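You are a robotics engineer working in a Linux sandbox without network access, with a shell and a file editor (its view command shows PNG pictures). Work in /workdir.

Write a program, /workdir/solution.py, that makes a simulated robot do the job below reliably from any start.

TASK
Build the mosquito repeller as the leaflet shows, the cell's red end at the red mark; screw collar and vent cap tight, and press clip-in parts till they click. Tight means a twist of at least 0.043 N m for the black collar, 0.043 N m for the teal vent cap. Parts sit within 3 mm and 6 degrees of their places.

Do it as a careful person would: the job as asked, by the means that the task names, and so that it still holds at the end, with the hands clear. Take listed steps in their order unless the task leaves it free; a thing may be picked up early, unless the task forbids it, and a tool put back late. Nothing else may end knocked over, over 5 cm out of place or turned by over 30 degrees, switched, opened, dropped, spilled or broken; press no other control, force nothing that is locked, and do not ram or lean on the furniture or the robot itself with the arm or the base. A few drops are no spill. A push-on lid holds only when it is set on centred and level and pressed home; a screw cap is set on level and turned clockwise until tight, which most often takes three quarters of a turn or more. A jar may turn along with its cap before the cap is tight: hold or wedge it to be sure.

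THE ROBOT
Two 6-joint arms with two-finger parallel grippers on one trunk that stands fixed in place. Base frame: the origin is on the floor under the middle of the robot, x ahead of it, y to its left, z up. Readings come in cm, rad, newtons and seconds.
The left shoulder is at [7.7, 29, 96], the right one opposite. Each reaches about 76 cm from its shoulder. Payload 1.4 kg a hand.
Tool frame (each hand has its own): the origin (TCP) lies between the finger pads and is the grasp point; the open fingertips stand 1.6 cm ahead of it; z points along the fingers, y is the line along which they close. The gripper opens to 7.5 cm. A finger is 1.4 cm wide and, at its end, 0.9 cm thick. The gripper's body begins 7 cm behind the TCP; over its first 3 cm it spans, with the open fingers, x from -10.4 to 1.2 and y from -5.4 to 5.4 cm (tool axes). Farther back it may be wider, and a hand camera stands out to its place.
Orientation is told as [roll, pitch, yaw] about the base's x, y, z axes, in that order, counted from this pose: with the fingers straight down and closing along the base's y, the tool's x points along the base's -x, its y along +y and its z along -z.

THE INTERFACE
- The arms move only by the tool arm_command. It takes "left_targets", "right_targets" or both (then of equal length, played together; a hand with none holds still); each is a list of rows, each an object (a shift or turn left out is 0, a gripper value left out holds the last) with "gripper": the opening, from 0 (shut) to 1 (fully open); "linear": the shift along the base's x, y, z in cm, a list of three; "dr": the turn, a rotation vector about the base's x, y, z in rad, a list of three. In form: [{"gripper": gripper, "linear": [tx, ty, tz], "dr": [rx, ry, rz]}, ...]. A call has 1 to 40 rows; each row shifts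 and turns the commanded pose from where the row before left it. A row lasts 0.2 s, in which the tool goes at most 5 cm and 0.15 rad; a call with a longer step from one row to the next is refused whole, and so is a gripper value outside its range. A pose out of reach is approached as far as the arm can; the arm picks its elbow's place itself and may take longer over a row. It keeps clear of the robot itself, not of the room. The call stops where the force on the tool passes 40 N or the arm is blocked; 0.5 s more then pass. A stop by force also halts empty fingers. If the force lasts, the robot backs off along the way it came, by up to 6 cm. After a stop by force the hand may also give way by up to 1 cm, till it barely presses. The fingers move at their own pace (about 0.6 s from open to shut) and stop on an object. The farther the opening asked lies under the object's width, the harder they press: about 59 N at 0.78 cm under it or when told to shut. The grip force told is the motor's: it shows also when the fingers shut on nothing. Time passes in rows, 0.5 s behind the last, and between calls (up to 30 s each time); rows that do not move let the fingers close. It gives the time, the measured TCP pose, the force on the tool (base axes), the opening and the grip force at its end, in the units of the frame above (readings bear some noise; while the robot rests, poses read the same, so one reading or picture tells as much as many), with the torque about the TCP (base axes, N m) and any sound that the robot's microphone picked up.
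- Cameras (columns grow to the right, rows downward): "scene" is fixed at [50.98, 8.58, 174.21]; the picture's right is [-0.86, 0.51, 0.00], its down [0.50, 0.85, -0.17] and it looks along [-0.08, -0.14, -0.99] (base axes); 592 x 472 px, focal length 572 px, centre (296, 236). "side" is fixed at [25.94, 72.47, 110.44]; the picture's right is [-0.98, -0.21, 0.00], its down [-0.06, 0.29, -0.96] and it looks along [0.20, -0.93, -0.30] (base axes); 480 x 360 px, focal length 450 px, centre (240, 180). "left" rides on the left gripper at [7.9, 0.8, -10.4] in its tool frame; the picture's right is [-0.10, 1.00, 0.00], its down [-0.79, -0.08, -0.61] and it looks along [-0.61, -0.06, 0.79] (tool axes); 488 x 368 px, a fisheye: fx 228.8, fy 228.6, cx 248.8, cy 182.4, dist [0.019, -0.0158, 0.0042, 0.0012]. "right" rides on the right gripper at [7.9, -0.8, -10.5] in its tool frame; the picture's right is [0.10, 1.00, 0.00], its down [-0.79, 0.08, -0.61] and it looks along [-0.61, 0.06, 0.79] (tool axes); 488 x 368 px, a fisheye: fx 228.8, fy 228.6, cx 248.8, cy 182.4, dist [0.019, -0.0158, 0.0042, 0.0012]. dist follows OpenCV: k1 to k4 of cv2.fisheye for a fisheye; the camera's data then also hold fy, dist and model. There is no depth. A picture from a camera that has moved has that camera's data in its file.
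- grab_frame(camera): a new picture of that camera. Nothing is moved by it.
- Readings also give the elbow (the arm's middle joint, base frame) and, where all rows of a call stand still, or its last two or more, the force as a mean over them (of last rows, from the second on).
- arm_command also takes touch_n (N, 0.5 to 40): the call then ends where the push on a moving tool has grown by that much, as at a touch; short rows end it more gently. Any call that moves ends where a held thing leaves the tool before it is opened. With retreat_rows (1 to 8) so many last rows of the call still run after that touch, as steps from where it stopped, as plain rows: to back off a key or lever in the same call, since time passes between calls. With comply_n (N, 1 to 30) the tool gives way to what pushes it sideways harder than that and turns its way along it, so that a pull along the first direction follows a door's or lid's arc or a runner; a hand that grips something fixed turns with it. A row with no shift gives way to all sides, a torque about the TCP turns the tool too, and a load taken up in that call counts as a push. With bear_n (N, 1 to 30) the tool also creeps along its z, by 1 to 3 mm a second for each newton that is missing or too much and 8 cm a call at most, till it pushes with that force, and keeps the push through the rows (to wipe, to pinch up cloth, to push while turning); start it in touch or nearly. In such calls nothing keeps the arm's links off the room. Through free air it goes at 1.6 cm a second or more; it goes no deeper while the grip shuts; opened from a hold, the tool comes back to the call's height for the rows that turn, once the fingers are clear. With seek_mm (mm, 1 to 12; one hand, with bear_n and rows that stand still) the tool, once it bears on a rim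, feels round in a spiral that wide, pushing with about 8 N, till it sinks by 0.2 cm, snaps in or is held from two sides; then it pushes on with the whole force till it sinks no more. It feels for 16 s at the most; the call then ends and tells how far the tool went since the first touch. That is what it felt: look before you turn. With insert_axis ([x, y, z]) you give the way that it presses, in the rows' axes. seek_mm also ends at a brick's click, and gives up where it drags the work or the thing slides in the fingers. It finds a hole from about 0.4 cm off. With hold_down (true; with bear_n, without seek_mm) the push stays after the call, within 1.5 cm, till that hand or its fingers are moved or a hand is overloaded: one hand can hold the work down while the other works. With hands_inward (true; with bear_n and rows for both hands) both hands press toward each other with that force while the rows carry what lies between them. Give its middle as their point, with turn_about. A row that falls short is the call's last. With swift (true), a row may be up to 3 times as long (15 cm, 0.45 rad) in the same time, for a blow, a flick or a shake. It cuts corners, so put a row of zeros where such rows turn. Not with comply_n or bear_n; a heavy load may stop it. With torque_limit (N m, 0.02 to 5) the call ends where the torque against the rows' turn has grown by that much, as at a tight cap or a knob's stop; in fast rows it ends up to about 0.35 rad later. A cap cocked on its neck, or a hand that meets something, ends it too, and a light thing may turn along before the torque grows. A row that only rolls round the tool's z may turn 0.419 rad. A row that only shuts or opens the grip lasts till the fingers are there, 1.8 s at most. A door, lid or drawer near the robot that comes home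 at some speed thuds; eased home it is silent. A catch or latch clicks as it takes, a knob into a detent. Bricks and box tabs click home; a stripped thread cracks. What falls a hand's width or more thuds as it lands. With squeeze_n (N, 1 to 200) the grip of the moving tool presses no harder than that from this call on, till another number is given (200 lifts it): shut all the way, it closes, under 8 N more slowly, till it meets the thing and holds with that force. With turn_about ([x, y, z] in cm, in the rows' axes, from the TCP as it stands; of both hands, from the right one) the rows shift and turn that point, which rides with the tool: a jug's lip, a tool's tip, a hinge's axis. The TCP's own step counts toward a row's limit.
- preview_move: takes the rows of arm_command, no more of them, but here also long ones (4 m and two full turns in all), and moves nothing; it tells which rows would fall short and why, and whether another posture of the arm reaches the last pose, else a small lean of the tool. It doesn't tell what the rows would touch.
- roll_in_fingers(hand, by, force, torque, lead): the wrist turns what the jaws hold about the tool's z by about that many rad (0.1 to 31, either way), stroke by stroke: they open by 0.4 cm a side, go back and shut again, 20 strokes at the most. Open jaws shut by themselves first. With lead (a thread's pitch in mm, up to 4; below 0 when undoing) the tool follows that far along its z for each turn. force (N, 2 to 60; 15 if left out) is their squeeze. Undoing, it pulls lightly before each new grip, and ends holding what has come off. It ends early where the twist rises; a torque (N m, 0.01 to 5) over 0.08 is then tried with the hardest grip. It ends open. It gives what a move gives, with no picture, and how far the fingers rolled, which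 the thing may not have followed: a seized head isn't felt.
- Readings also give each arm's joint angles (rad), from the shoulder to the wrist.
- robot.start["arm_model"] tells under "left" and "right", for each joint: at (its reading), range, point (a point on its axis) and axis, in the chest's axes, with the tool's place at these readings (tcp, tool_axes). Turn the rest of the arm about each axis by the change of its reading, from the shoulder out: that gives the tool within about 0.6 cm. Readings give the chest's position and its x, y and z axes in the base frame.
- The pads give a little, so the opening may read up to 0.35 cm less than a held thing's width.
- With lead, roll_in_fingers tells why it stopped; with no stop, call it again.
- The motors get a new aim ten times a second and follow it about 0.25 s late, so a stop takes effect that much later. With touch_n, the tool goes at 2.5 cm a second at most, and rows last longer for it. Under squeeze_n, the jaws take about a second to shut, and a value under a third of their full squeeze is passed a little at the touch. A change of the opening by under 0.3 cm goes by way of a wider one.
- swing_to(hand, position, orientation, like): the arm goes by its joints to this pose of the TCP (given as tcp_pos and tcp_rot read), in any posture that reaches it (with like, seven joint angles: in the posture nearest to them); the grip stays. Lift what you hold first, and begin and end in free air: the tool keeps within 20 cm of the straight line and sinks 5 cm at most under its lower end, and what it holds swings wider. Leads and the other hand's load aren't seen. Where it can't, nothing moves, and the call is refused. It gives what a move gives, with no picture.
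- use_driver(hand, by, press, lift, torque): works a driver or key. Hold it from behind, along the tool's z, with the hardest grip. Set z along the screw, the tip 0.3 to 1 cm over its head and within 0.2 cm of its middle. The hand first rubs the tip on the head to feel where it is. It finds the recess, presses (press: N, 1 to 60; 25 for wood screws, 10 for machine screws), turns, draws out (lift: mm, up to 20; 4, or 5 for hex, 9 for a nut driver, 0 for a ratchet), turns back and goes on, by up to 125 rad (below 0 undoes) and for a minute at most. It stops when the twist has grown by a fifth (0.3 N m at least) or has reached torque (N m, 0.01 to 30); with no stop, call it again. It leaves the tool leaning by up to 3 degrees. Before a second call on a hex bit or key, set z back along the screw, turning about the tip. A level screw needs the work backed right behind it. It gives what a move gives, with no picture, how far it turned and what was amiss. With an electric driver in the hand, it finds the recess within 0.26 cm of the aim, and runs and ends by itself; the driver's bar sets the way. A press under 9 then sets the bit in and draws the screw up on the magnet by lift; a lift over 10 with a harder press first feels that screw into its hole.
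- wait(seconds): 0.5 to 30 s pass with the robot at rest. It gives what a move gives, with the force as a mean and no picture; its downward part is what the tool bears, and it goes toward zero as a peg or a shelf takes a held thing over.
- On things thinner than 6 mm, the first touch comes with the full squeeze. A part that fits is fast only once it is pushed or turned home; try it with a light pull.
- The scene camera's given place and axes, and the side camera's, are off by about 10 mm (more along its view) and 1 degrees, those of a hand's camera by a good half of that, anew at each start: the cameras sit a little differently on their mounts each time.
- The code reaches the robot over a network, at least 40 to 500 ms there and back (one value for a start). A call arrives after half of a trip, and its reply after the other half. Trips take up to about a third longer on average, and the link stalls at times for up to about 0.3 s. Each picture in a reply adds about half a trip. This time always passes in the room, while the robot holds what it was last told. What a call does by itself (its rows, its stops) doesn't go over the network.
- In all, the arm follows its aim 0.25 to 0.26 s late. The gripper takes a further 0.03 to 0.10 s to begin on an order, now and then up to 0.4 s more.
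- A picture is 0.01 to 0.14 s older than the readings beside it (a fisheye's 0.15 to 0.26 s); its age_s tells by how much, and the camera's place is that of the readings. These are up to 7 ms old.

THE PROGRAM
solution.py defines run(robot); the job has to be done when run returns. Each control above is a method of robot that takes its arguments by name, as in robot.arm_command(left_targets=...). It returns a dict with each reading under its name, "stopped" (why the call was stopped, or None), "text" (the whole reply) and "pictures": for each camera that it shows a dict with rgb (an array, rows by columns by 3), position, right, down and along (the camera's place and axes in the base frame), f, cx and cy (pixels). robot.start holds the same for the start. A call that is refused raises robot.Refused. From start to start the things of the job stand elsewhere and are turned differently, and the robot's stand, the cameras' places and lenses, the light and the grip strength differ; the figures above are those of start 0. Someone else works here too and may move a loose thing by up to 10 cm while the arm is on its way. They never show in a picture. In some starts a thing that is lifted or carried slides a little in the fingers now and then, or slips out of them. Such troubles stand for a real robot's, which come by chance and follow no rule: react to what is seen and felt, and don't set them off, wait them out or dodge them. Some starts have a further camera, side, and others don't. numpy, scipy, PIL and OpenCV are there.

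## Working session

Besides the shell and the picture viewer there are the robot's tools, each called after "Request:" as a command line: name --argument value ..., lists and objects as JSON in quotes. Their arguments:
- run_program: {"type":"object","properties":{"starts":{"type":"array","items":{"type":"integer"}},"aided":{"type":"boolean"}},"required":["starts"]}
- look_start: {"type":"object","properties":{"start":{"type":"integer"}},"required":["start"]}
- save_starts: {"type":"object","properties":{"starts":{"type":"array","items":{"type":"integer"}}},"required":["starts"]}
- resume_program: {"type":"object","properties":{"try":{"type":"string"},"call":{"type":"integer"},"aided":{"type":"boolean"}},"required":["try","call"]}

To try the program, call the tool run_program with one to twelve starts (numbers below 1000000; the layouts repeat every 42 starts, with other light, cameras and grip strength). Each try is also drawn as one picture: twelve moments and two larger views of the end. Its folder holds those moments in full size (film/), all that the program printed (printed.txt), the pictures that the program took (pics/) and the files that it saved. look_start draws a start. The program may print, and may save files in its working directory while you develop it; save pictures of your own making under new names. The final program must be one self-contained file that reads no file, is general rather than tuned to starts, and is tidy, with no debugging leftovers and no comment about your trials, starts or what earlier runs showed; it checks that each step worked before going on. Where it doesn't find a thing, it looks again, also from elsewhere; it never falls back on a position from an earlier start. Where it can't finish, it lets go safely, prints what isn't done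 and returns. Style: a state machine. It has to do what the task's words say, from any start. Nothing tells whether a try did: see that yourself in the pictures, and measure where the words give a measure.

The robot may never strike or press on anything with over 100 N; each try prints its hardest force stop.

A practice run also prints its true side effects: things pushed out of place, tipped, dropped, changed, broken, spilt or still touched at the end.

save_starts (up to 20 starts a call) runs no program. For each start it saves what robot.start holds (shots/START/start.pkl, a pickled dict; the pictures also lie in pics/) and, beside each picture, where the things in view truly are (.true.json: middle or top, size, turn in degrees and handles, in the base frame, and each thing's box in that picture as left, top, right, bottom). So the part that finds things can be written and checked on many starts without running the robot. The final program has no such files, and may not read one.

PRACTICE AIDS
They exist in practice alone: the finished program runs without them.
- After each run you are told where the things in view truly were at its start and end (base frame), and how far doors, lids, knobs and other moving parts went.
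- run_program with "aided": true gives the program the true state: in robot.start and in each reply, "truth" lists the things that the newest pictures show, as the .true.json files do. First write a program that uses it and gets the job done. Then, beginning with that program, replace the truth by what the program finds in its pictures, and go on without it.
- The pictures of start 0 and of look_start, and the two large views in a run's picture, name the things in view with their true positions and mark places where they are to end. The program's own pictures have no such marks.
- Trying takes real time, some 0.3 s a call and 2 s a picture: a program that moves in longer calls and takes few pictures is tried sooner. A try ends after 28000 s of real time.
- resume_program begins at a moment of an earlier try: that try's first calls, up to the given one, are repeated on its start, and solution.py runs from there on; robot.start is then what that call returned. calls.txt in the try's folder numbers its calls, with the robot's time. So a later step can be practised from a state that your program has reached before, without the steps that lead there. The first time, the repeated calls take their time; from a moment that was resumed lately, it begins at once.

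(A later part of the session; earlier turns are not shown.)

```bash
cd /workdir; cat src/e_room.py src/f_hand.py src/g_parts.py
```

```text
# ---------------------------------------------------------------- room for the hands

def finger_side(z):
    """A finger's least x and its thickness, at z in the tool frame."""
    return (np.interp(z, [-5.2, -4.6, -3.7, -2.5, 0.1, 1.6], [-10, -8, -6, -4.5, -1.8, -0.6]),
            np.interp(z, [-7, -4.9, -1.2, 1.6], [2.6, 2.2, 0.9, 0.9]))


def hand_points(least, most):
    """Points that the fingers' ends sweep between two openings, and points on the rest of the hand (tool frame)."""
    def level(z, xs, ys):
        back, thick = finger_side(z)
        return product(np.linspace(back, 0.6, xs), np.outer([-1, 1], np.linspace(least / 2, most / 2 + thick, ys)).flat, [z])

    ends = [point for z, xs in ((1.6, 3), (0.8, 3), (-0.4, 3), (-1.6, 4), (-2.7, 5)) for point in level(z, xs, 3)]
    rest = [*(point for z in (-3.7, -4.5, -5.2) for point in level(z, 4, 2)),
            *product(np.linspace(-10.4, 1.2, 6), np.linspace(-5.4, 5.4, 6), [-7]),
            *product([-10.4, 1.2], np.linspace(-5.4, 5.4, 5), [-10]),
            *[(x, y, z) for x, z in ((3, -10.6), (5.5, -10.6), (8, -10.2), (10.3, -10.6)) for y in (-2, 0, 2)],
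            *product([-9, 0], [-4, 0, 4], [-13, -16, -19, -22, -25])]
    return np.array(ends), np.array(rest)


class Relief:
    """Height maps of the table and what stands on it, grown by a fine and a coarse margin."""

    CELL, ORIGIN, SIZE = 0.125, np.array([5.0, -70.0]), (640, 1120)

    def __init__(self, things, blanket=0.0):
        top = np.full(self.SIZE, TABLE + blanket, np.float32)
        x, y = (self.ORIGIN[k] + self.CELL * np.arange(self.SIZE[k]) for k in range(2))
        for thing in things:
            if thing.name == "pad":
                ahead, aside = x - thing.middle[0], y - thing.middle[1]
                leaflet = np.outer(np.clip((ahead - 12) * 1.45, 0, 28), np.abs(aside - 9.5) < 22.5)
                top = np.maximum(top, (TABLE + leaflet).astype(np.float32))
            for hull in thing.shape.hulls if thing.name != "leaflet" else ():
                X = apply(thing.T, hull)
                outline = cv2.convexHull(((X[:, :2] - self.ORIGIN) / self.CELL * 16).astype(np.int32)[:, ::-1])
                inside = cv2.fillConvexPoly(np.zeros(self.SIZE, np.uint8), outline, 1, shift=4) > 0
                top[inside] = np.maximum(top[inside], X[:, 2].max())
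        self.exact = top
        self.fine, self.coarse = (cv2.dilate(top, cv2.getStructuringElement(cv2.MORPH_ELLIPSE, (n, n))) for n in (5, 19))

    def height(self, X, top):
        i = np.clip(np.rint((X[..., :2] - self.ORIGIN) / self.CELL).astype(int), 0, np.array(self.SIZE) - 1)
        return top[i[..., 0], i[..., 1]]

    def above(self, T, points, top):
        X = points @ np.swapaxes(T[..., :3, :3], -1, -2) + T[..., None, :3, 3]
        return (X[..., 2] - self.height(X, top)).min(-1)

    def close_room(self, T, least, most, tight=False):
        """Room under the fingers at work; the hand's body must keep a wider berth."""
        fingers, body = hand_points(least, most)
        return np.minimum(self.above(T, fingers, self.exact if tight else self.fine), self.above(T, body, self.coarse) - 0.3)

    def wide_room(self, T, opening, load=()):
        """Room under the hand and its load when under way."""
        return self.above(T, np.vstack([*hand_points(opening, opening), np.reshape(load, (-1, 3))]), self.coarse)


# ---------------------------------------------------------------- a hand with its camera

FINGER_OUTLINE = np.array([(-5.638, 0.261, -4.361), (-1.791, 0.013, 0.064), (-0.542, 0.036, 1.6), (0.547, 0.036, 1.6),
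                           (0.547, 0.312, 1.6), (0.634, 0.744, -1.195), (0.749, 2.163, -4.886), (0.769, 2.31, -5.54)])
FINGER_OUTWARD = [-EY, -EY, EZ - EY, EZ, EY, EY, EY]
BODY_ROW = 262
ROUGH, FINE = (12, 9, 7, 5, 4, 3, 2, 2), (6, 4, 3, 2, 2)


def finger_outlines(opening):
    return [((FINGER_OUTLINE + [0, opening / 2, 0]) * [1, side, 1], np.array([1, side, 1])) for side in (-1, 1)]


def pad_evidence(view, cameras, margin):
    """How well the pad's rim, bluer inside than out, fits these camera poses (in the pad's frame)."""
    blue = np.log((view.image[..., 2] + 5) / (view.image[..., 0] + 5))
    rim = np.array([(s, t)[::k] for s in (-1, 1) for t in np.linspace(-0.92, 0.92, 12) for k in (-1, 1)])
    outward = np.trunc(rim)
    facing = ((cameras[:, None, :2, 3] - rim * PAD_HALF) * outward).sum(2) > 0
    uv = []
    for d, z in ((-margin, PAD_TOP), (margin, np.where(facing, 0, PAD_TOP)[..., None])):
        X = np.c_[rim * PAD_HALF + d * outward, [0] * len(rim)] + z * EZ
        uv.append(view.pixels((X - cameras[:, None, :3, 3]) @ cameras[:, :3, :3]))
    contrast = np.clip(view.sample(uv[0], blue) - view.sample(uv[1], blue) - 0.3, -0.3, 0.6)
    return (contrast * view.shows(uv[0]) * view.shows(uv[1])).sum(1)


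def likely_cameras(view, pad):
    """Camera poses from which the pad looks as it does, by a search that narrows step by step."""
    rng, root = np.random.default_rng(0), np.linalg.cholesky(view.cov)
    best = np.zeros((1, 6))
    for scale, margin in ((1.3, 1.6), (0.6, 1.1), (0.35, 0.7), (0.2, 0.45), (0.1, 0.3), (0.05, 0.25)):
        tries = np.vstack([best, best[rng.integers(len(best), size=2000)] + scale * rng.normal(size=(2000, 6))])
        d = tries @ root.T
        cameras = pose(Rotation.from_rotvec(d[:, 3:]).as_matrix() @ view.T[:3, :3], view.eye + d[:, :3])
        order = np.argsort(0.05 * (tries ** 2).sum(1) - pad_evidence(view, inverse(pad.T) @ cameras, margin))
        best = tries[order[:30]]
    return cameras[order[:30:6]]


def table_grid(low, high, step):
    x, y = np.meshgrid(*(np.arange(a, b + 1e-6, step) for a, b in zip(low, high)), indexing="ij")
    return np.stack([x, y, TABLE + 0 * x], -1)


class Hand(Arm):
    """An arm that knows where its camera is and finds its way over the table."""

    def __init__(self, robot, name):
        super().__init__(robot, name)
        self.held, self.taken, self.span, self.opening = None, None, 0.0, self.OPEN
        self.white, self.whites = np.ones(3), []
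        picture = robot.start["pictures"][name]
        self.mount = inverse(self.chain.forward(self.u)) @ View(picture).T
        self.fit_mount(picture)

    def fit_mount(self, picture):
        """Finds the camera's true place on the hand from the outline of the fingers."""
        shape = Shape(BLACK, 0.25)
        for outline, mirror in finger_outlines(self.width):
            for a, b, outward in zip(outline, outline[1:], FINGER_OUTWARD):
                facing = unit(self.mount[:3, 3] - a)
                shape.line(a, b, facing, facing, outward * mirror, DARK)
        fingers, told, best = Thing("fingers", np.eye(4), shape=shape), View(picture, self.mount), 0
        told.free[BODY_ROW:] = 0
        for shift in product((-0.7, 0, 0.7), repeat=3):
            view = told.moved(shifted(told.T, shift))
            view.cov = spread(*[0.6] * 3, *[0.005] * 3)
            matched = adjust([view], [fingers], [view], [], ROUGH)["fingers"][0]
            if matched > best:
                best, self.mount = matched, view.T

    def view_of(self, picture):
        view = View(picture, self.mount)
        for outline, _ in finger_outlines(self.width):
            polygon = np.rint(view.project(outline)).astype(np.int32)
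            polygon = np.vstack([polygon, [(polygon[-1, 0], 368), (polygon[0, 0], 368)]])
            cv2.polylines(cv2.fillPoly(view.free, [polygon], 0), [polygon], True, 0, 5)
        view.free[BODY_ROW:, 60:-60] = 0
        view.T, view.white = self.tool @ self.mount, self.white
        view.sensitivity = self.cal.sensitivity(self.u, view.eye - self.cal.x[15:18])
        view.cov = view.sensitivity @ self.cal.P @ view.sensitivity.T + spread(*[0.01] * 3, *[0.0005] * 3)
        return view

    def snap(self):
        """A view taken with the arm at rest."""
        self.read(self.robot.wait(seconds=0.5))
        return self.view_of(self.robot.grab_frame(camera=self.name)["pictures"][self.name])

    def locate(self, view, landmarks, scene):
        """Fits the view to the pad and other landmarks; False if they don't look as expected."""
        expected = view.T

        def fit(start):
            trial = view.moved(expected)
            return *sum(adjust([trial], landmarks, [trial], scene, FINE, [start]).values()), trial

        searched = nudged(expected, -best_nudge(view, landmarks, scene, view.eye, view.cov + spread(*[0.15] * 3, 0, 0, 0)))
        fits = [fit(expected), fit(searched)]
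        if all(matched < 0.45 * seen for matched, seen, _ in fits) or np.trace(view.cov[3:, 3:]) > 0.02 ** 2:
            fits += map(fit, likely_cameras(view, landmarks[0]))
        matched, seen, best = max(fits, key=lambda f: f[0] - 0.3 * f[1])
        change = gap(best.T, expected)
        if matched < max(12, 0.35 * seen) or change @ np.linalg.solve(view.cov, change) > 60:
            return False
        view.T = best.T
        return True

    def take(self, name, T):
        """Notes a part between the fingers, at pose T in the tool frame."""
        self.held, self.taken, self.span, self.heard = Thing(name, T), T, self.width, ""

    @property
    def emptied(self):
        return self.width < 0.75 * self.span - 0.1

    def check_grip(self, view):
        """Fits the held part to a view, in the tool frame. A small part's size is a poor cue to its distance."""
        if self.emptied:
            raise Trouble(f"the {PARTS[self.held.name].title} has slipped out of the fingers")
        held, own = self.held, view.moved(self.mount)
        ray = unit(apply(self.taken, held.shape.middle) - own.eye)
        cov = spread(0.01, 0.04, 0.01, 0.002, 0.002 * held.shape.radius, 0.002)
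        for direction, sigma in ((cross(ray, EY), 0.1), (ray, min(0.12, 0.01 * held.shape.radius ** 2))):
            cov[:3, :3] += sigma ** 2 * np.outer(direction, direction)

        def fit(start):
            pivot = lever(start[:3, 3] - EZ)
            trial = Thing(held.name, start, pivot @ cov @ pivot.T)
            adjust([own], [trial], [trial], [], FINE)
            trial.rating = rating(trial, [own], [])
            return trial

        self.held = fit(self.taken)
        if self.held.rating < 0.7:
            slid = fit(self.slid_pose(own))
            if slid.rating > max(self.held.rating + 0.2, 0.4):
                self.held, self.taken = slid, slid.T

    def slid_pose(self, own):
        """The held part's pose if it has slid down between the fingers, or swung in them."""
        down = unit(-self.tool[2, :3] * [1, 0, 1])

        def poses(p):
            swing = about(1, p[:, 2])
            return pose(swing, EZ - swing @ EZ + np.outer(p[:, 0], down) + np.outer(p[:, 1], cross(down, EY))) @ self.taken

        search = Search(self.held.name, [own], [])
        sigma = np.array([0.25 * self.held.shape.radius, 0.04, 0.15])
        return search.climb(poses, np.zeros(3), sigma, [(300, 1), (150, 1), (80, 1), (50, 1)])[1]

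    def correct_depth(self, rise):
        """Moves the held part along the camera's line of sight, so that it stands this much higher."""
        ray = self.held.middle - self.mount[:3, 3]
        self.taken = self.held.T = pose(self.taken[:3, :3], self.held.T[:3, 3] + ray * rise / (self.tool[2, :3] @ ray))

    @property
    def load_points(self):
        if not self.held:
            return ()
        shape = self.held.shape
        return apply(self.held.T, np.vstack([shape.corners, shape.skin[::1 + len(shape.skin) // 150, :3]]))

    def line_to(self, T, start=None, step=1.5):
        """Joint waypoints along a straight line."""
        start = self.tool if start is None else start
        d = gap(T, start)
        n = int(max(norm(d[:3]) / step, norm(d[3:]) / 0.08)) + 1
        return [self.cal.joints_for(nudged(start, d * k / n)) for k in range(1, n + 1)]

    def clear_above(self, T, relief, opening):
        """The lowest pose straight above T from which the hand can travel."""
        poses = shifted(np.tile(T, (29, 1, 1)), np.outer(np.arange(29) / 2, EZ))
        poses = poses[:max(1, np.argmin(np.r_[self.cal.solve(poses)[1] > 0.01, False]))]
        return poses[np.argmax(np.r_[relief.wide_room(poses[:-1], opening, self.load_points) > 1.2, True])]

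    def slide(self, T, step=1.0, **options):
        self.follow(self.line_to(T, step=step), **options)

    def travel(self, T, relief, opening=None):
        """Goes up, over everything on the way, and straight down to T."""
        opening = self.opening if opening is None else opening
        widest = self.width if self.held else max(opening, self.width)
        leave, arrive = self.clear_above(self.tool, relief, self.width), self.clear_above(T, relief, widest)
        a, b = self.cal.joints_for(leave), self.cal.joints_for(arrive)
        least = min(1.0, *relief.wide_room(np.array([leave, arrive]), widest, self.load_points)) - 0.3
        s, ways = np.linspace(0, 1, 61)[:, None], []
        for lift in np.arange(0, 0.7, 0.06):
            arch = np.minimum(1, 4 * np.minimum(s, 1 - s)) * lift * np.array([0, -1, 0, 0.5, 0, 0])
            path = np.clip(a + (b - a) * np.clip(s * 1.4 - 0.2, 0, 1) + arch, self.chain.low, self.chain.high)
            tools = shifted(self.chain.forward(path + self.cal.x[:6]), self.cal.x[15:18])
            ways.append((relief.wide_room(tools, widest, self.load_points).min(), path))
            if ways[-1][0] > least:
                break
        room, path = max(ways, key=lambda way: way[0])
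        if room < min(least, 0) - 0.5:
            raise Trouble(f"there is no free way for the {self.name} hand")
        length = np.r_[0, np.cumsum(np.abs(np.diff(path, axis=0) / [0.08, 0.08, 0.1, 0.1, 0.1, 0.13]).max(1) + 1e-6)]
        marks = length[-1] * (1 - (1 - np.linspace(0, 1, int(1.3 * length[-1]) + 2)[1:]) ** 1.3)
        path = np.array([np.interp(marks, length, column) for column in path.T]).T
        if norm(gap(leave, self.tool)) > 0.1:
            self.slide(leave, 1.5)
        self.opening = opening
        descent = self.line_to(T, arrive, 1.0) if norm(gap(T, arrive)) > 0.1 else []
        self.follow([*path, *[b] * bool(descent), *descent], None if self.held else opening)

    def vantage(self, point, distance, relief, bearing=0.0, slant=0.45):
        """A tool pose from which the camera sees the point well, from about this side."""
        away = point - self.chain.base
        bearings, slants, distances = (g.ravel() for g in np.meshgrid(
            np.arange(-1.6, 1.61, 0.2), np.arange(0.15, 1.2, 0.1), distance * np.array([1, 1.15, 1.35, 1.6, 2])))
        turn = about(2, np.arctan2(away[1], away[0]) + bearings)
        ahead = np.arctan2(-self.mount[0, 2], self.mount[2, 2])
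        R = turn @ about(1, ahead - slants - 0.3) @ DOWN
        eye = point - distances[:, None] * (turn @ about(1, -slants) @ -EZ)
        T = pose(R, eye - R @ self.mount[:3, 3])
        cost = np.abs(bearings - bearing) + 2 * np.abs(slants - slant) + 3 * (distances / distance - 1)
        sight = point + (eye - point)[:, None] * np.linspace(0.2, 1, 12)[:, None]
        cost += 5 * (relief.height(sight, relief.exact) > sight[..., 2]).any(1)
        cost += 100 * ((self.cal.solve(T)[1] < 0.06) | (relief.wide_room(T, self.OPEN, self.load_points) < 1.3))
        return T[cost.argmin()], cost.min()

    def park(self, relief):
        u = np.array([0.55 * np.sign(self.chain.base[1]), 0.15, 0.15, -0.3, 0, 0])
        if np.abs(u - self.u).max() > 0.1:
            self.travel(self.cal.true_pose(u), relief)

    def open_to(self, opening):
        self.held, self.opening = None, min(opening, self.OPEN)
        self.grip(self.opening)


# ---------------------------------------------------------------- the parts

UPRIGHT, LYING, INVERTED = about(1, [0, QUARTER, np.pi])
ROUND_RESTS = (UPRIGHT, LYING, INVERTED)
PLUG_RESTS = (*ROUND_RESTS, about(1, 1.16))
BOX_RESTS = (UPRIGHT, about(0, QUARTER), about(0, -QUARTER), LYING, about(1, -QUARTER), INVERTED)
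LOOSE, CLIP, SCREW = range(3)


@dataclass
class Part:
    title: str
    rests: tuple                # the attitudes in which it can lie on a flat surface, the usual one first
    turns: int = 0              # in how many turns about its z it fits; 0 for any
    hollow: tuple = None        # the middle of its hollow in the pad, and how deep it sits there
    widths: tuple = ()          # between the fingers, closing along its y and its x; one if it is round
    band: tuple = ()            # where along its z it can be gripped: from, best, to
    carrier: str = None         # the part that it is fitted to
    seat: np.ndarray = None     # its pose in the carrier's frame when it is home
    ledges: tuple = ()          # the heights above home at which it can catch on a rim, the highest first
    throat: float = 0.3         # how far below such a rim it must get to be surely in
    spare: float = 0.0          # how far above home the fingers may have to let go
    fixing: int = LOOSE


PARTS = {
    "foot": Part("heater foot", (UPRIGHT,), turns=1),
    "shell": Part("heater shell", BOX_RESTS, turns=1, widths=(5.0, 5.6), band=(1.0, 4.8, 6.7),
                  carrier="foot", seat=pose(t=(SOCKET_X, 0, FOOT_TOP)), ledges=(2.1, 0.78), fixing=CLIP),
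    "cap": Part("vent cap", ROUND_RESTS, widths=(4.88,), band=(0.1, 1.2, 2.3),
                carrier="shell", seat=pose(t=(0, 0, 6.83)), ledges=(0.57,), fixing=SCREW),
    "cover": Part("cell cover", (UPRIGHT, *about(1, [0.4, -0.4]), *BOX_RESTS[1:]), turns=2, hollow=(-5.5, -11, 0.55),
                  widths=(np.inf, 2.7), band=(0.55, 1.25, 1.9),
                  carrier="foot", seat=pose(t=(BAY_X, 0, FOOT_TOP - 0.55)), ledges=(0.55,), fixing=CLIP),
    "refill": Part("refill", BOX_RESTS, turns=1, widths=(3.0, 3.6), band=(0.5, 2.8, 3.9),
                   carrier="foot", seat=pose(t=(SOCKET_X, 0, 2.0)), ledges=(1.2,)),
    "cell": Part("heater cell", (LYING, UPRIGHT, INVERTED), hollow=(6, -11, 0.2), widths=(1.8,), band=(0, 3.2, 6.4),
                 carrier="foot", seat=pose(about(0, -QUARTER), (BAY_X, -3.2, 2.4)), ledges=(0.9,), spare=0.4),
    "ring": Part("heating ring", (UPRIGHT, about(0, 0.3), LYING, INVERTED), turns=2, hollow=(0, 1.8, 0.42),
                 widths=(2.84,), band=(0.45, 1.6, 2.2),
                 carrier="shell", seat=pose(t=(0, 0, 6.41)), ledges=(1.66, 0.42), fixing=CLIP),
    "collar": Part("collar", ROUND_RESTS, widths=(2.58,), band=(0.1, 1.2, 2.15),
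                   carrier="refill", seat=pose(t=(0, 0, 4.28)), ledges=(1.92, 1.12), fixing=SCREW),
    "button": Part("button cap", PLUG_RESTS, hollow=(-7.5, 1.8, 0.6), widths=(1.72,), band=(0.62, 1.1, 1.6),
                   carrier="foot", seat=pose(t=(LAMP_X, -2, FOOT_TOP - 0.62)), ledges=(0.62,), fixing=CLIP),
    "lens": Part("lamp lens", PLUG_RESTS, hollow=(-7.5, -4.5, 0.6), widths=(1.22,), band=(0.62, 1.1, 1.6),
                 carrier="foot", seat=pose(t=(LAMP_X, 2, FOOT_TOP - 0.62)), ledges=(0.62,), fixing=CLIP),
    "holder": Part("wick holder", PLUG_RESTS, hollow=(-7.5, 9.8, 0.6), widths=(1.66,), band=(0.6, 1.0, 1.4),
                   carrier="refill", seat=pose(t=(0, 0, 4.8)), ledges=(0.6,), fixing=CLIP),
    "wick": Part("wick", (UPRIGHT, LYING), hollow=(7.2, -4.5, 1.2), widths=(0.7,), band=(0, 7.4, 8.5),
                 carrier="refill", seat=pose(t=(0, 0, 0.4)), ledges=(6.1,), throat=0.6),
}
STEPS = ("cell", "cover", "lens", "button", "refill", "holder", "collar", "wick", "shell", "ring", "cap")
HOLLOWS = np.array([np.add(PARTS[name].hollow[:2], offset) for name, offsets in (
    ("cover", np.outer([-3.9, 3.9], EY[:2])), ("cell", np.outer([-2.7, -1, 1, 2.7], EX[:2])), ("ring", np.outer([-1, 1], EY[:2])),
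    ("button", [0]), ("lens", [0]), ("holder", [0]), ("wick", [0])) for offset in offsets])
```

```bash
cd /workdir; cat src/h_find.py src/i_plan.py
```

```text
# ---------------------------------------------------------------- finding parts

RESTING = spread(0.3, 0.3, 0.01, 0.002, 0.002, 0.2)
LEANING = spread(0.3, 0.3, 0.3, 0.2, 0.2, 0.2)


def over(platform, X, inset=0.0):
    """Which points lie over the pad or the foot."""
    return (np.abs((X[..., :2] - platform.T[:2, 3]) @ platform.T[:2, :2]) < platform.shape.corners[:, :2].max(0) - inset).all(-1)


def laid(shape, R, middle, level):
    """Poses with attitudes R, the shape's middle over given points and its lowest point at a level."""
    T = pose(R, middle - R @ shape.middle)
    T[..., 2, 3] = level - (R[..., 2, :] @ shape.corners.T).min(-1)
    return T


def trust(view, X):
    return np.minimum(1.0, (22 / norm(X - view.eye, axis=-1)) ** 2)


class Search:
    """Looks for one part in some views: colour tells where, and edges tell exactly how it lies.

    The part may lie on the table or on a platform: the pad, or the foot with what is fitted to it.
    """

    def __init__(self, name, views, scene, platform=None):
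        self.name, self.shape, self.part = name, SHAPES[name], PARTS[name]
        self.scene = [thing for thing in scene if thing.name != name]
        self.platform, self.on_foot = platform, platform and platform.name == "foot"
        self.top = FOOT_TOP if self.on_foot else PAD_TOP
        parts = [thing for thing in self.scene if thing.name in PARTS
                 and (platform not in (thing, thing.base) or not self.on_foot or thing.shape.colour == self.shape.colour)]
        leaflet = [thing for thing in scene if thing.name == "leaflet"]
        self.all = [(view, blanked, blanked.without(leaflet)) for view in views for blanked in [view.without(parts)]]
        self.near = self.all
        skin = self.shape.skin[self.shape.skin[:, 7] != UNKNOWN]
        self.skin = skin[np.random.default_rng(0).permutation(len(skin))[:100]]

    def peaks(self, grid, count):
        """Where on the table the views agree that there is something of the part's colour."""
        level = np.where(over(self.platform, grid), self.top, 0)
        size = np.sort(np.ptp(self.shape.corners, axis=0))
        score = -1
        for height in (0.5 * size[0], min(2, 0.7 * np.ptp(self.shape.corners[:, 2]))):
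            X = grid + (level + height)[..., None] * EZ
            votes, voters = 0, 0.2
            for _, _, view in self.all:
                uv, weight = view.project(X), trust(view, X)
                votes, voters = votes + weight * view.likeness(uv, self.shape.colour), voters + weight * view.shows(uv)
            score = np.maximum(score, votes / voters)
        score, peaks = cv2.GaussianBlur(score, (0, 0), 0.25 * size[1] / (grid[1, 0, 0] - grid[0, 0, 0])), []
        while len(peaks) < count and score.max() > (0 if peaks else -0.2):
            peaks.append(grid.reshape(-1, 3)[score.argmax()])
            score[norm(grid - peaks[-1], axis=-1) < self.shape.radius + 0.5] = -1
        return peaks

    def focus(self, point):
        order = np.argsort([norm(view.eye - point) + 99 * ~view.shows(view.project(point + 2 * EZ)) for _, view, _ in self.all])
        self.near = [self.all[k] for k in order[:4]]

    def scores(self, poses, edges=1.0):
        """For many poses: how well skin colours and edges fit, on average over the views."""
        turn, shift = np.swapaxes(poses[:, :3, :3], 1, 2), poses[:, None, :3, 3]
        X, normals = self.skin[:, :3] @ turn + shift, self.skin[:, 3:6] @ turn
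        total = weights = 0
        for _, view, coloured in self.near:
            facing = np.maximum(normals @ unit(view.eye - X[0].mean(0)), 0)
            score = 4 * (coloured.likeness(view.project(X), self.skin[:, 7].astype(int)) * facing) @ self.skin[:, 6] / self.skin[:, 6].sum()
            if edges:
                eyes = ((view.eye - shift) @ poses[:, :3, :3])[:, 0]
                points, along, _, _, _, shown = self.shape.outline(eyes, 1 + len(self.shape.edges) // 110)
                uv = view.project(points @ turn + shift)
                tangent = view.project((points + 0.05 * along) @ turn + shift) - uv
                score += 2 * edges * (view.edginess(uv, tangent) * shown).mean(1)
            total, weights = total + trust(view, X[0, 0]) * score, weights + trust(view, X[0, 0])
        return total / weights

    def climb(self, poses, starts, sigma, plan):
        """A random search that narrows down; plan gives, for each round, tries and the weight of edges."""
        rng, best = np.random.default_rng(0), np.atleast_2d(starts)
        for k, (count, edges) in enumerate(plan):
            tries = np.vstack([best, best[rng.integers(len(best), size=count)] + rng.normal(size=(count, len(sigma))) * sigma * 0.6 ** k])
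            scores = self.scores(poses(tries), edges)
            best = tries[np.argsort(-scores)[:max(3, count // 12)]]
        return scores.max(), poses(best)[0]

    def resting(self, rest, point, level, near):
        def poses(p):
            return laid(self.shape, about(2, p[:, 2]) @ rest, np.c_[p[:, :2], 0 * p[:, 0]], level)
        plain = self.part.turns == 0 and abs(rest[2, 2]) > 0.99
        starts = np.c_[np.tile(point[:2], (24, 1)), np.arange(24) * np.pi / 12]
        plan = [(40, 0), (30, 0), (20, 1)] if plain else [(240, 0), (120, 0), (80, 1), (50, 1), (40, 1)]
        return self.climb(poses, starts, np.array([near, near, 0.3]), plan)

    def guesses(self, peak):
        """Poses around a peak that fit: (score, pose, covariance, how odd it would be)."""
        near = 0.3 + 0.15 * self.shape.radius
        levels = [TABLE] * int(~over(self.platform, peak, 2 * near)) + [TABLE + self.top] * int(over(self.platform, peak, -2 * near))
        found = [(*self.resting(rest, peak, level, near), RESTING, 0.06 * (k > 0) + 0.06 * (rest[2, 2] < -0.9))
                 for (k, rest), level in product(enumerate(self.part.rests), levels)]
        found.sort(key=lambda guess: guess[3] - guess[0])
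        found = found[:3]
        by_rim = over(self.platform, peak, -self.shape.radius - 1) and not over(self.platform, peak, self.shape.radius)
        if self.on_foot or by_rim and self.name != "foot":
            def poses(p):
                R = Rotation.from_rotvec(p[:, 3:]).as_matrix()
                return pose(R, p[:, :3] - R @ self.shape.middle)
            for T in (found[0][1], laid(self.shape, self.part.rests[0], peak, TABLE + self.top - 0.8)):
                start = np.r_[apply(T, self.shape.middle), rotation_vector(T[:3, :3])]
                plan = [(300, 0), (200, 0), (120, 1), (80, 1), (60, 1)]
                found.append((*self.climb(poses, start, np.array([0.4] * 3 + [0.4, 0.4, 0.6]), plan), LEANING, 0.12))
        best = max(guess[0] for guess in found)
        return [(like, cov, odd + 0.06 * (cov is LEANING and like[2, 2] < -0.3))
                for score, T, cov, odd in found if score > best - 0.2 for like in self.lookalikes(T, cov is LEANING)]

    def lookalikes(self, T, leaning):
        """Poses that fill nearly the same space."""
        turns = about(2, {"shell": [0, QUARTER], "refill": [0, QUARTER], "foot": [0, np.pi]}.get(self.name, [0]))
        if self.name != "cover" and (leaning or abs(T[2, 2]) < 0.2):
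            turns = [*turns, *(INVERTED @ turns)]
        return [T @ pose(turn, self.shape.middle - turn @ self.shape.middle) for turn in turns]

    def trial(self, T, cov, odd):
        thing, views = Thing(self.name, T, cov, level=cov is not LEANING), [view for view, _, _ in self.near]
        edges = refine(thing, views, self.scene)
        return thing, edges, colour_match(thing, [view for _, _, view in self.near], self.scene), odd

    def rated(self, trials):
        """The trials' things with their ratings, best first."""
        most_edges, most_area = (max(1, *(trial[k][1] for trial in trials)) for k in (1, 2))
        for thing, edges, colour, odd in trials:
            thing.rating = 1.3 * (edges[0] - 0.35 * edges[1]) / most_edges + colour[0] / most_area - odd
        return sorted((trial[0] for trial in trials), key=lambda thing: -thing.rating)

    def run(self, grid):
        """Candidates over a grid of table points, best first."""
        found = []
        if self.part.hollow and not self.on_foot:
            hollow = self.platform.T[:3, 3] + [*self.part.hollow[:2], 0]
            if norm(grid - hollow, axis=-1).min() < 1:
                self.focus(hollow)
                T = self.resting(self.part.rests[0], hollow, TABLE + PAD_TOP - self.part.hollow[2], 0.03)[1]
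                found = self.rated([self.trial(T, spread(0.1, 0.1, 0.01, 0.005, 0.005, 0.2), -0.15)])
        for peak in self.peaks(grid, 3):
            if max((thing.rating for thing in found), default=0) > 0.7:
                break
            self.focus(peak)
            found += self.rated([self.trial(*guess) for guess in self.guesses(peak)])
        return sorted(found, key=lambda thing: -thing.rating)


def colour_match(thing, views, scene):
    """The summed likeness of a thing's visible skin, and that skin's area (px)."""
    skins = [(view, *view.skin(thing, scene)) for view in views]
    return np.sum([(view.likeness(uv, colours) @ area, area.sum()) for view, uv, colours, area in skins], 0)


def turned_to_tabs(ring, views):
    """The ring's pose with its x through the two silver tabs, which are bluer than the rest."""
    turns = about(2, np.arange(72) * np.pi / 72)
    X = apply(ring.T, np.array([(r, y, 2.2) for r in (-1.15, -0.9, 0.9, 1.15) for y in (-0.08, 0.08)]) @ turns.transpose(0, 2, 1))
    score = np.zeros(len(turns))
    for view in views:
        if unit(view.eye - ring.middle) @ ring.T[:3, 2] > 0.3:
            uv = view.project(X)
            blue = view.sample(uv) @ [-1, 0, 1] / (view.sample(uv).sum(-1) + 10)
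            shown = view.shows(uv)
            score += trust(view, ring.middle) ** 2 * ((blue - np.median(blue[shown]) if shown.any() else 0 * blue) * shown).sum(1)
    return ring.T @ pose(turns[score.argmax()])


def turned_to_mark(thing, views, scene):
    """The pose of the shell or the refill, turned half round if its window or label is on the other side."""
    skin = thing.shape.skin
    mark = skin[~np.isin(skin[:, 7], (thing.shape.colour, UNKNOWN))]

    def evidence(T):
        X, total = apply(T, mark[:, :3] + 0.05 * mark[:, 3:6]), 0
        for view in views:
            uv, facing = view.project(X), unit(view.eye - X[0]) @ T[:3, :3] @ mark[0, 3:6]
            contrast = view.likeness(uv, int(mark[0, 7])) - view.likeness(uv, thing.shape.colour)
            clear = view.unhidden(X, [other for other in scene if other.name != thing.name])
            total += max(facing - 0.1, 0) * trust(view, X[0]) * (contrast * clear).mean()
        return total

    return max((thing.T, thing.T @ pose(about(2, np.pi))), key=evidence)


def refine(thing, views, scene, reaches=(4, 3, 2, 2)):
    """Fits one thing to views that stay as they are."""
    if thing.name in ("ring", "shell", "refill"):
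        prior = thing.cov
        adjust(views, [thing], [thing], scene, reaches[:2])
        thing.T, thing.cov = turned_to_tabs(thing, views) if thing.name == "ring" else turned_to_mark(thing, views, scene), prior
    return adjust(views, [thing], [thing], scene, reaches)[thing.name]


def rating(thing, views, scene):
    """How well a thing fits the views as it stands: about 1 if it is there, below 0 if not."""
    matched, seen = adjust(views, [thing], [], scene, [2])[thing.name]
    likeness, area = colour_match(thing, views, scene)
    return 1.3 * (matched - 0.35 * seen) / max(seen, 1) + likeness / max(area, 1)


# ---------------------------------------------------------------- planning grips

FINGERTIP = 1.6
YAWS = np.arange(16) * np.pi / 8
SLACK = np.pi / 18      # a part that is let go at this tilt falls onto its base


def between_fingers(tools, points):
    """For each tool pose: which points lie in front of the fingers' faces."""
    x, _, z = np.moveaxis((points - tools[..., None, :3, 3]) @ tools[..., :3, :3], -1, 0)
    return (z < FINGERTIP - 0.1) & (z > -1.5) & (x < 0.55) & (x > finger_side(z)[0] + 0.15)


def tried_before(hand, tools, shunned):
    """The price for tool poses that are like grips (hand and tool pose) which have failed."""
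    return sum(1.5 * (np.abs(tools - tool)[..., :3, :3].max((-1, -2)) < 0.45) for other, tool in shunned if other is hand)


def squared_up(name, T):
    """A round part's pose, turned about its own axis so that its y is level."""
    return T if PARTS[name].turns else T @ pose(about(2, np.arctan2(T[2, 1], T[2, 0])))


def aligned(name, T, like):
    """A round part's pose, turned about its own axis to be like another."""
    return T if PARTS[name].turns else pose(turn_onto(like[:3, 2], T[:3, 2]) @ like[:3, :3], T[:3, 3])


def gripped(name, T):
    """Where the shutting fingers put a part that had pose T in the tool frame."""
    R, by_ends = T[:3, :3], abs(T[1, 2]) > 0.8
    centre = SHAPES[name].middle if by_ends else PARTS[name].band[1] * EZ
    if by_ends or len(PARTS[name].widths) > 1:
        across = R[:, np.abs(R[1]).argmax()]
        R = turn_onto(across, np.sign(across[1]) * EY) @ R
    else:
        R = turn_onto(R[:, 2], unit(R[:, 2] * [1, 0, 1])) @ R
    return pose(R, apply(T, centre) * [1, 0, 1] - R @ centre)


def seat_poses(name, carrier):
    """The poses in which the part is home in its carrier."""
    part = PARTS[name]
    turns = np.arange(part.turns) * 2 * np.pi / part.turns if part.turns else YAWS
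    return carrier.T @ part.seat @ pose(about(2, turns))


@dataclass
class Leg:
    """One grip by one hand, which takes a part to one of some equivalent poses."""
    hand: Hand
    grip: np.ndarray
    width: float
    goals: np.ndarray
    final: bool
    cost: float


class Planner:
    """Finds the cheapest way from where a part lies to its seat, setting it down three times at the most.

    Costs are kept for each hand, direction of closing and kind of grip (tilt, depth and offset).
    A bold planner also tries grips off the middle and close to other things.
    """

    def __init__(self, name, bench, bold=False):
        self.name, self.part, self.shape, self.bench, self.bold = name, PARTS[name], SHAPES[name], bench, bold
        self.relief, part = bench.relief(name), self.part
        tilts, depths, offsets = (g.ravel() for g in np.meshgrid(
            np.arange(-18, 18) * np.pi / 18 if not bold else np.arange(-36, 36) * np.pi / 36,
            [-0.15, 0.05, 0.25, 0.45, 0.8, 1.5], [0, -0.3, 0.3] if bold else [0]))
        R = about(1, tilts) @ DOWN
        kinds = pose(R, part.band[1] * EZ + R[..., 2] * (depths - FINGERTIP)[:, None] + R[..., 0] * offsets[:, None])
        flank = np.outer(np.linspace(part.band[0], part.band[2], 40), EZ)
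        contact = between_fingers(kinds, flank).mean(1) * (part.band[2] - part.band[0])
        contact = np.minimum(contact, 5 * np.maximum(depths, 0) + 2 * np.cos(tilts) ** 2)
        firm = contact > 0.28
        self.weakness = 0.5 / np.minimum(contact[firm], 1.6) + np.abs(offsets[firm])
        closings = YAWS if len(part.widths) == 1 else np.arange(4) * QUARTER
        self.widths = np.resize(part.widths, len(closings))
        self.grips = pose(about(2, closings))[:, None] @ kinds[firm]
        traits = np.c_[tilts, depths, offsets][firm]
        apart = [np.abs(wrap(traits[:, None] + [turn, 0, 0] - traits)).sum(2) for turn in (-SLACK, SLACK)]
        self.beside = [np.where(d.min(1) < 0.01, d.argmin(1), np.arange(len(d))) for d in apart]

    def room(self, T, width, gap, tight=False):
        return np.concatenate([self.relief.close_room(batch, width, min(Arm.OPEN, width + gap), tight)
                               for batch in np.array_split(T, 1 + len(T) // 2000)])

    def costs(self, poses, lift, kinds=True, narrow=False, upright=2):
        """For part poses: the cost of each grip with each hand; infinite where it can't be done."""
        tool_z, tool_y = (np.einsum("pi,aki->pak", poses[:, 2, :3], self.grips[..., :3, k]) for k in (2, 1))
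        high = (poses @ [0, 0, self.part.band[1], 1])[:, 2, None, None] > TABLE + 4
        likely = (np.abs(tool_y) < (0.75 if narrow else 0.3)) & (-tool_z > np.where(high, 0.1, 0.45)) & kinds
        cost = np.full((len(self.bench.hands), *likely.shape), np.inf, np.float32)
        for width in set(self.widths) - {np.inf}:
            at = np.nonzero(likely & (self.widths == width)[:, None])
            T = poses[at[0]] @ self.grips[at[1:]]
            reach = np.array([np.minimum(hand.cal.solve(T)[1], hand.cal.solve(shifted(T, lift * EZ))[1])
                              for hand in self.bench.hands])
            price, open_ = np.full(len(T), np.inf), reach.max(0) > 0.05
            for gap, tight, extra in ((1.6, False, 0), (0.7, False, 0.5), (0.5, True, 1.5))[:1 + narrow + (narrow and self.bold)]:
                room = self.room(T[open_], width, gap, tight)
                price[open_] = np.where(room > 0.03, extra + 3 * np.maximum(0.3 - room, 0), np.inf)
                open_ &= np.isinf(price)
            price += upright * np.arccos(np.minimum(-tool_z[at], 1)) ** 2 + 4 * tool_y[at] ** 2
            for k in range(len(cost)):
                cost[(k, *at)] = np.where(reach[k] > 0.05, price + 3 * np.maximum(0.3 - reach[k], 0), np.inf)
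        return cost

    def steady_rests(self):
        if self.name in ("cell", "wick"):
            return [LYING]
        return [rest for rest in self.part.rests if np.abs(rest[2]).max() > 0.99 and rest[2, 2] > -0.9]

    def stops(self, rests, *wishes):
        """Poses in which the part can be set down on a flat, free spot, some near given points, and a price for each."""
        pad = self.bench.pad.T[:3, 3]
        spots = (pad * [1, 1, 0] + table_grid((-10, -21), (8, 24), 1.0)).reshape(-1, 3)
        levels = self.relief.height(spots, self.relief.exact)
        around = self.relief.height(spots[:, None] + 4 * about(2, YAWS)[..., 0], self.relief.coarse)
        crowd = (around - levels[:, None]).clip(0, 4).mean(1) + 99 * (levels > TABLE + PAD_TOP + 0.1)
        wishes = [(np.clip(pad[0], 33, 38), 0.3 * pad[1]), pad[:2] - [3, 5], *(point[:2] for point in wishes)]
        found = []
        for rest in rests:
            outline = self.shape.edges[::1 + len(self.shape.edges) // 60, :3]
            low = (outline @ rest[2]) < (outline @ rest[2]).min() + 0.4
            for yaw in YAWS if len(self.part.widths) > 1 or abs(rest[2, 2]) < 0.99 else [0]:
                poses = laid(self.shape, np.tile(about(2, yaw) @ rest, (len(spots), 1, 1)), spots, levels)
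                X = outline @ poses[0, :3, :3].T + poses[:, None, :3, 3]
                free = self.relief.height(X, self.relief.coarse).max(1) < levels + 0.1
                free &= (over(self.bench.pad, X[:, low], 1.0) | (levels < TABLE + 0.1)[:, None]).all(1)
                free[free] = norm(X[free][:, low, None, :2] - pad[:2] - HOLLOWS, axis=3).min((1, 2), initial=9) > 1.3
                for wish in wishes:
                    price = norm(spots[:, :2] - wish, axis=1) + 4 * crowd + 99 * ~free
                    k = price.argmin()
                    if price[k] < 99:
                        found.append((squared_up(self.name, poses[k]), 0.2 * crowd[k] + 0.5 * (rest is not self.part.rests[0])))
                        free &= norm(spots - spots[k], axis=1) > 3
        return np.array([T for T, _ in found]).reshape(-1, 4, 4), np.array([price for _, price in found])

    def turns(self):
        return pose(about(2, [0] if self.part.turns else YAWS))

    def any_turn(self, cost):
        """Costs where the part may be turned about its own axis at will."""
        return np.broadcast_to(cost.min(-2, keepdims=True), cost.shape) if not self.part.turns else cost

    def homes(self, seats):
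        """The cost of each grip at the seat. A screwed part needs room for strokes."""
        X = apply(seats[0], self.shape.skin[:, :3])
        lift = (self.relief.height(X, self.relief.exact) - X[:, 2]).max() + 1.5
        home = self.costs(shifted(seats[:self.part.turns or 1], self.part.spare * EZ), lift, narrow=True, upright=12).min(1)
        if self.part.fixing == SCREW:
            home = np.max([np.roll(home, k, 1) for k in range(4)], 0)
        return 2 * self.any_turn(home)

    def first_leg(self, shunned=()):
        """The next grip on the way to the seat, or None."""
        start = squared_up(self.name, self.bench.things[self.name].T)
        seats = seat_poses(self.name, self.bench.things[self.part.carrier])
        pick, home = self.costs(start[None], 3.0, narrow=True)[:, 0] + self.weakness, self.homes(seats)
        for costs, hand in zip(pick, self.bench.hands):
            costs += tried_before(hand, start @ self.grips, shunned)
        options = [(pick + home, seats, True)]
        stops, here, there = (), start[:3, 3], seats[0, :3, 3]
        if (pick + home).min() > 4.5 and np.isfinite(pick).any():
            stops, prices = self.stops(self.steady_rests(), here, there, (here + there) / 2)
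        if len(stops):
            useful = np.isfinite(pick).any((0, 1)) | np.isfinite(home).any((0, 1)) | (self.weakness < 1)
            take = self.any_turn(self.costs(stops, 3.0, useful | useful[self.beside].any(0)))
            put = np.minimum(take, np.minimum(*(take[..., k] for k in self.beside)) + 0.7)
            onward = (take + (home + self.weakness)[:, None]).min((0, 2, 3)) + prices + 3
            for _ in range(2):
                later = (put + onward[:, None, None]).min(1) + self.weakness
                onward = np.minimum(onward, (take + later[:, None]).min((0, 2, 3)) + prices + 4)
            k = ((pick[:, None] + put).min((0, 2, 3)) + onward).argmin()
            options.append((pick + put[:, k] + onward[k], stops[k] @ self.turns(), False))
        cost, goals, final = min(options, key=lambda option: option[0].min())
        if not np.isfinite(cost).any():
            return None
        h, a, k = np.unravel_index(cost.argmin(), cost.shape)
        return Leg(self.bench.hands[h], self.grips[a, k], self.widths[a], goals, final, cost.min())


def freeing_leg(name, bench, shunned=()):
    """Any pinch that gets a part out of a tight place, or None. It has no goal of its own."""
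    T, shape, relief = squared_up(name, bench.things[name].T), SHAPES[name], bench.relief(name)
    X = apply(T, np.vstack([shape.skin[::1 + len(shape.skin) // 400, :3], shape.edges[shape.edges[:, 15] < SIDE, :3]]))
    tilts, depths, offsets = (g.ravel() for g in np.meshgrid(
        np.arange(-3, 6) * np.pi / 18, np.arange(-0.35, 0.36, 0.07) * np.ptp(X[:, 2]), np.arange(-0.6, 0.61, 0.2) * shape.radius))
    legs = []
    for axis, side, lean in product(T[:3, :3].T, (-1, 1), (0, -0.2, 0.2)):
        if abs(axis[2]) > 0.72:
            continue
        frame = about(2, np.arctan2(-side * axis[0], side * axis[1])) @ about(0, lean)
        R, y = frame @ about(1, tilts) @ DOWN, X @ frame[:, 1]
        tools = pose(R, X.mean(0) + np.c_[offsets, 0 * offsets, -depths] @ frame.T - FINGERTIP * R[..., 2])
        faced, shallower = (between_fingers(shifted(tools, rise * frame[:, 2]), X) for rise in (0, 0.2))
        low, high, inner_low, inner_high = (sign * np.where(mask, sign * y, -999).max(1) for mask in (faced, shallower) for sign in (-1, 1))
        contacts = [faced & (np.abs(y - end[:, None]) < 0.08) for end in (low, high)]
        near, far = (mask @ X / np.maximum(mask.sum(1), 1)[:, None] for mask in contacts)
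        skew, widths = angle_between(unit(far - near), frame[:, 1]), high - low
        firm = (skew < 0.5) & (inner_high - inner_low > np.maximum(widths - 0.15, 0.5)) & (widths < Arm.OPEN - 0.6)
        if not firm.any():
            continue
        tools = shifted(tools, np.outer((low + high) / 2 - tools[:, :3, 3] @ frame[:, 1], frame[:, 1]))[firm]
        least, most = widths[firm].min(), widths[firm].max()
        cost = (2 * tilts ** 2 + 2 * skew + np.abs(offsets) / shape.radius + 2 / (1 + np.minimum(*(mask.sum(1) for mask in contacts))))[firm]
        cost += 3 * abs(lean) + 99 * (relief.close_room(tools, least, most + 0.5, tight=True) < 0.03)
        cost += 1.5 * (relief.close_room(tools, least, most + 1.0) < 0.1)
        for hand in bench.hands:
            reach = np.minimum(hand.cal.solve(tools)[1], hand.cal.solve(shifted(tools, 3 * EZ))[1])
            total = cost + 3 * np.maximum(0.3 - reach, 0) + 99 * (reach < 0.05) + tried_before(hand, tools, shunned)
            k = total.argmin()
            legs.append(Leg(hand, inverse(T) @ tools[k], widths[firm][k], None, False, total[k]))
    return min((leg for leg in legs if leg.cost < 99), key=lambda leg: leg.cost, default=None)


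def better_place(bench):
    """A grip on the foot's socket and a shift that slide the foot to where the left hand works at ease, or None."""
    foot, hand, relief = bench.things["foot"], bench.hands[0], bench.relief("foot")

    def distance(shifts):
        marks = apply(foot.T, [(SOCKET_X, 0, 0), (0, 0, 0), (BAY_X - 2, 0, 0)])
        return norm((marks + shifts[:, None] - hand.chain.base)[..., :2], axis=2).max(1)

    shifts = (table_grid((-14, -4), (0, 16), 1.0) * [1, 1, 0]).reshape(-1, 3)
    rim = apply(foot.T, foot.shape.edges[::3, :3])
    ends, pad = rim + shifts[:, None], bench.pad.T[:3, 3]
    swept = rim + (shifts[:, None] * np.linspace(0.1, 1, 16)[:, None])[:, :, None]
    cost = np.maximum(distance(shifts) - 38, 0) + 0.2 * norm(shifts, axis=1)
    cost += 3 * (relief.height(swept[:, 4:], relief.coarse) > TABLE + 0.1).any((1, 2))
    cost += 99 * ((relief.height(swept, relief.fine) > TABLE + 0.1).any((1, 2))
                  | (ends[..., 0].min(1) < pad[0] - 15) | (ends[..., 1].mean(1) > pad[1] + 40))
    shift = shifts[cost.argmin()]
    if cost.min() > 99 or distance(np.zeros((1, 3)))[0] < max(43, distance(shift[None])[0] + 2):
        return None
    closings, tilts = (g.ravel() for g in np.meshgrid(np.arange(4), np.arange(-3, 5) * np.pi / 18))
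    R = about(2, closings * QUARTER) @ about(1, tilts) @ DOWN
    tips = [SOCKET_X, 0, FOOT_TOP + 0.15] + np.outer(0.6 * np.abs(np.sin(tilts)), EZ)
    tools, widths = foot.T @ pose(R, tips - FINGERTIP * R[..., 2]), np.where(closings % 2, 4.88, 4.26)
    reach = np.min([hand.cal.solve(shifted(tools, d))[1] for d in (0 * EZ, 3 * EZ, shift)], 0)
    room = np.min([relief.close_room(shifted(tools, share * shift), 4.2, 6.6) for share in (0, 0.5, 1)], 0)
    cost = 2 * tilts ** 2 + 3 * np.maximum(0.3 - reach, 0) + 99 * ((reach < 0.05) | (room < 0))
    k = cost.argmin()
    return Leg(hand, inverse(foot.T) @ tools[k], widths[k], shifted(foot.T, shift), False, cost[k]) if cost[k] < 99 else None
```

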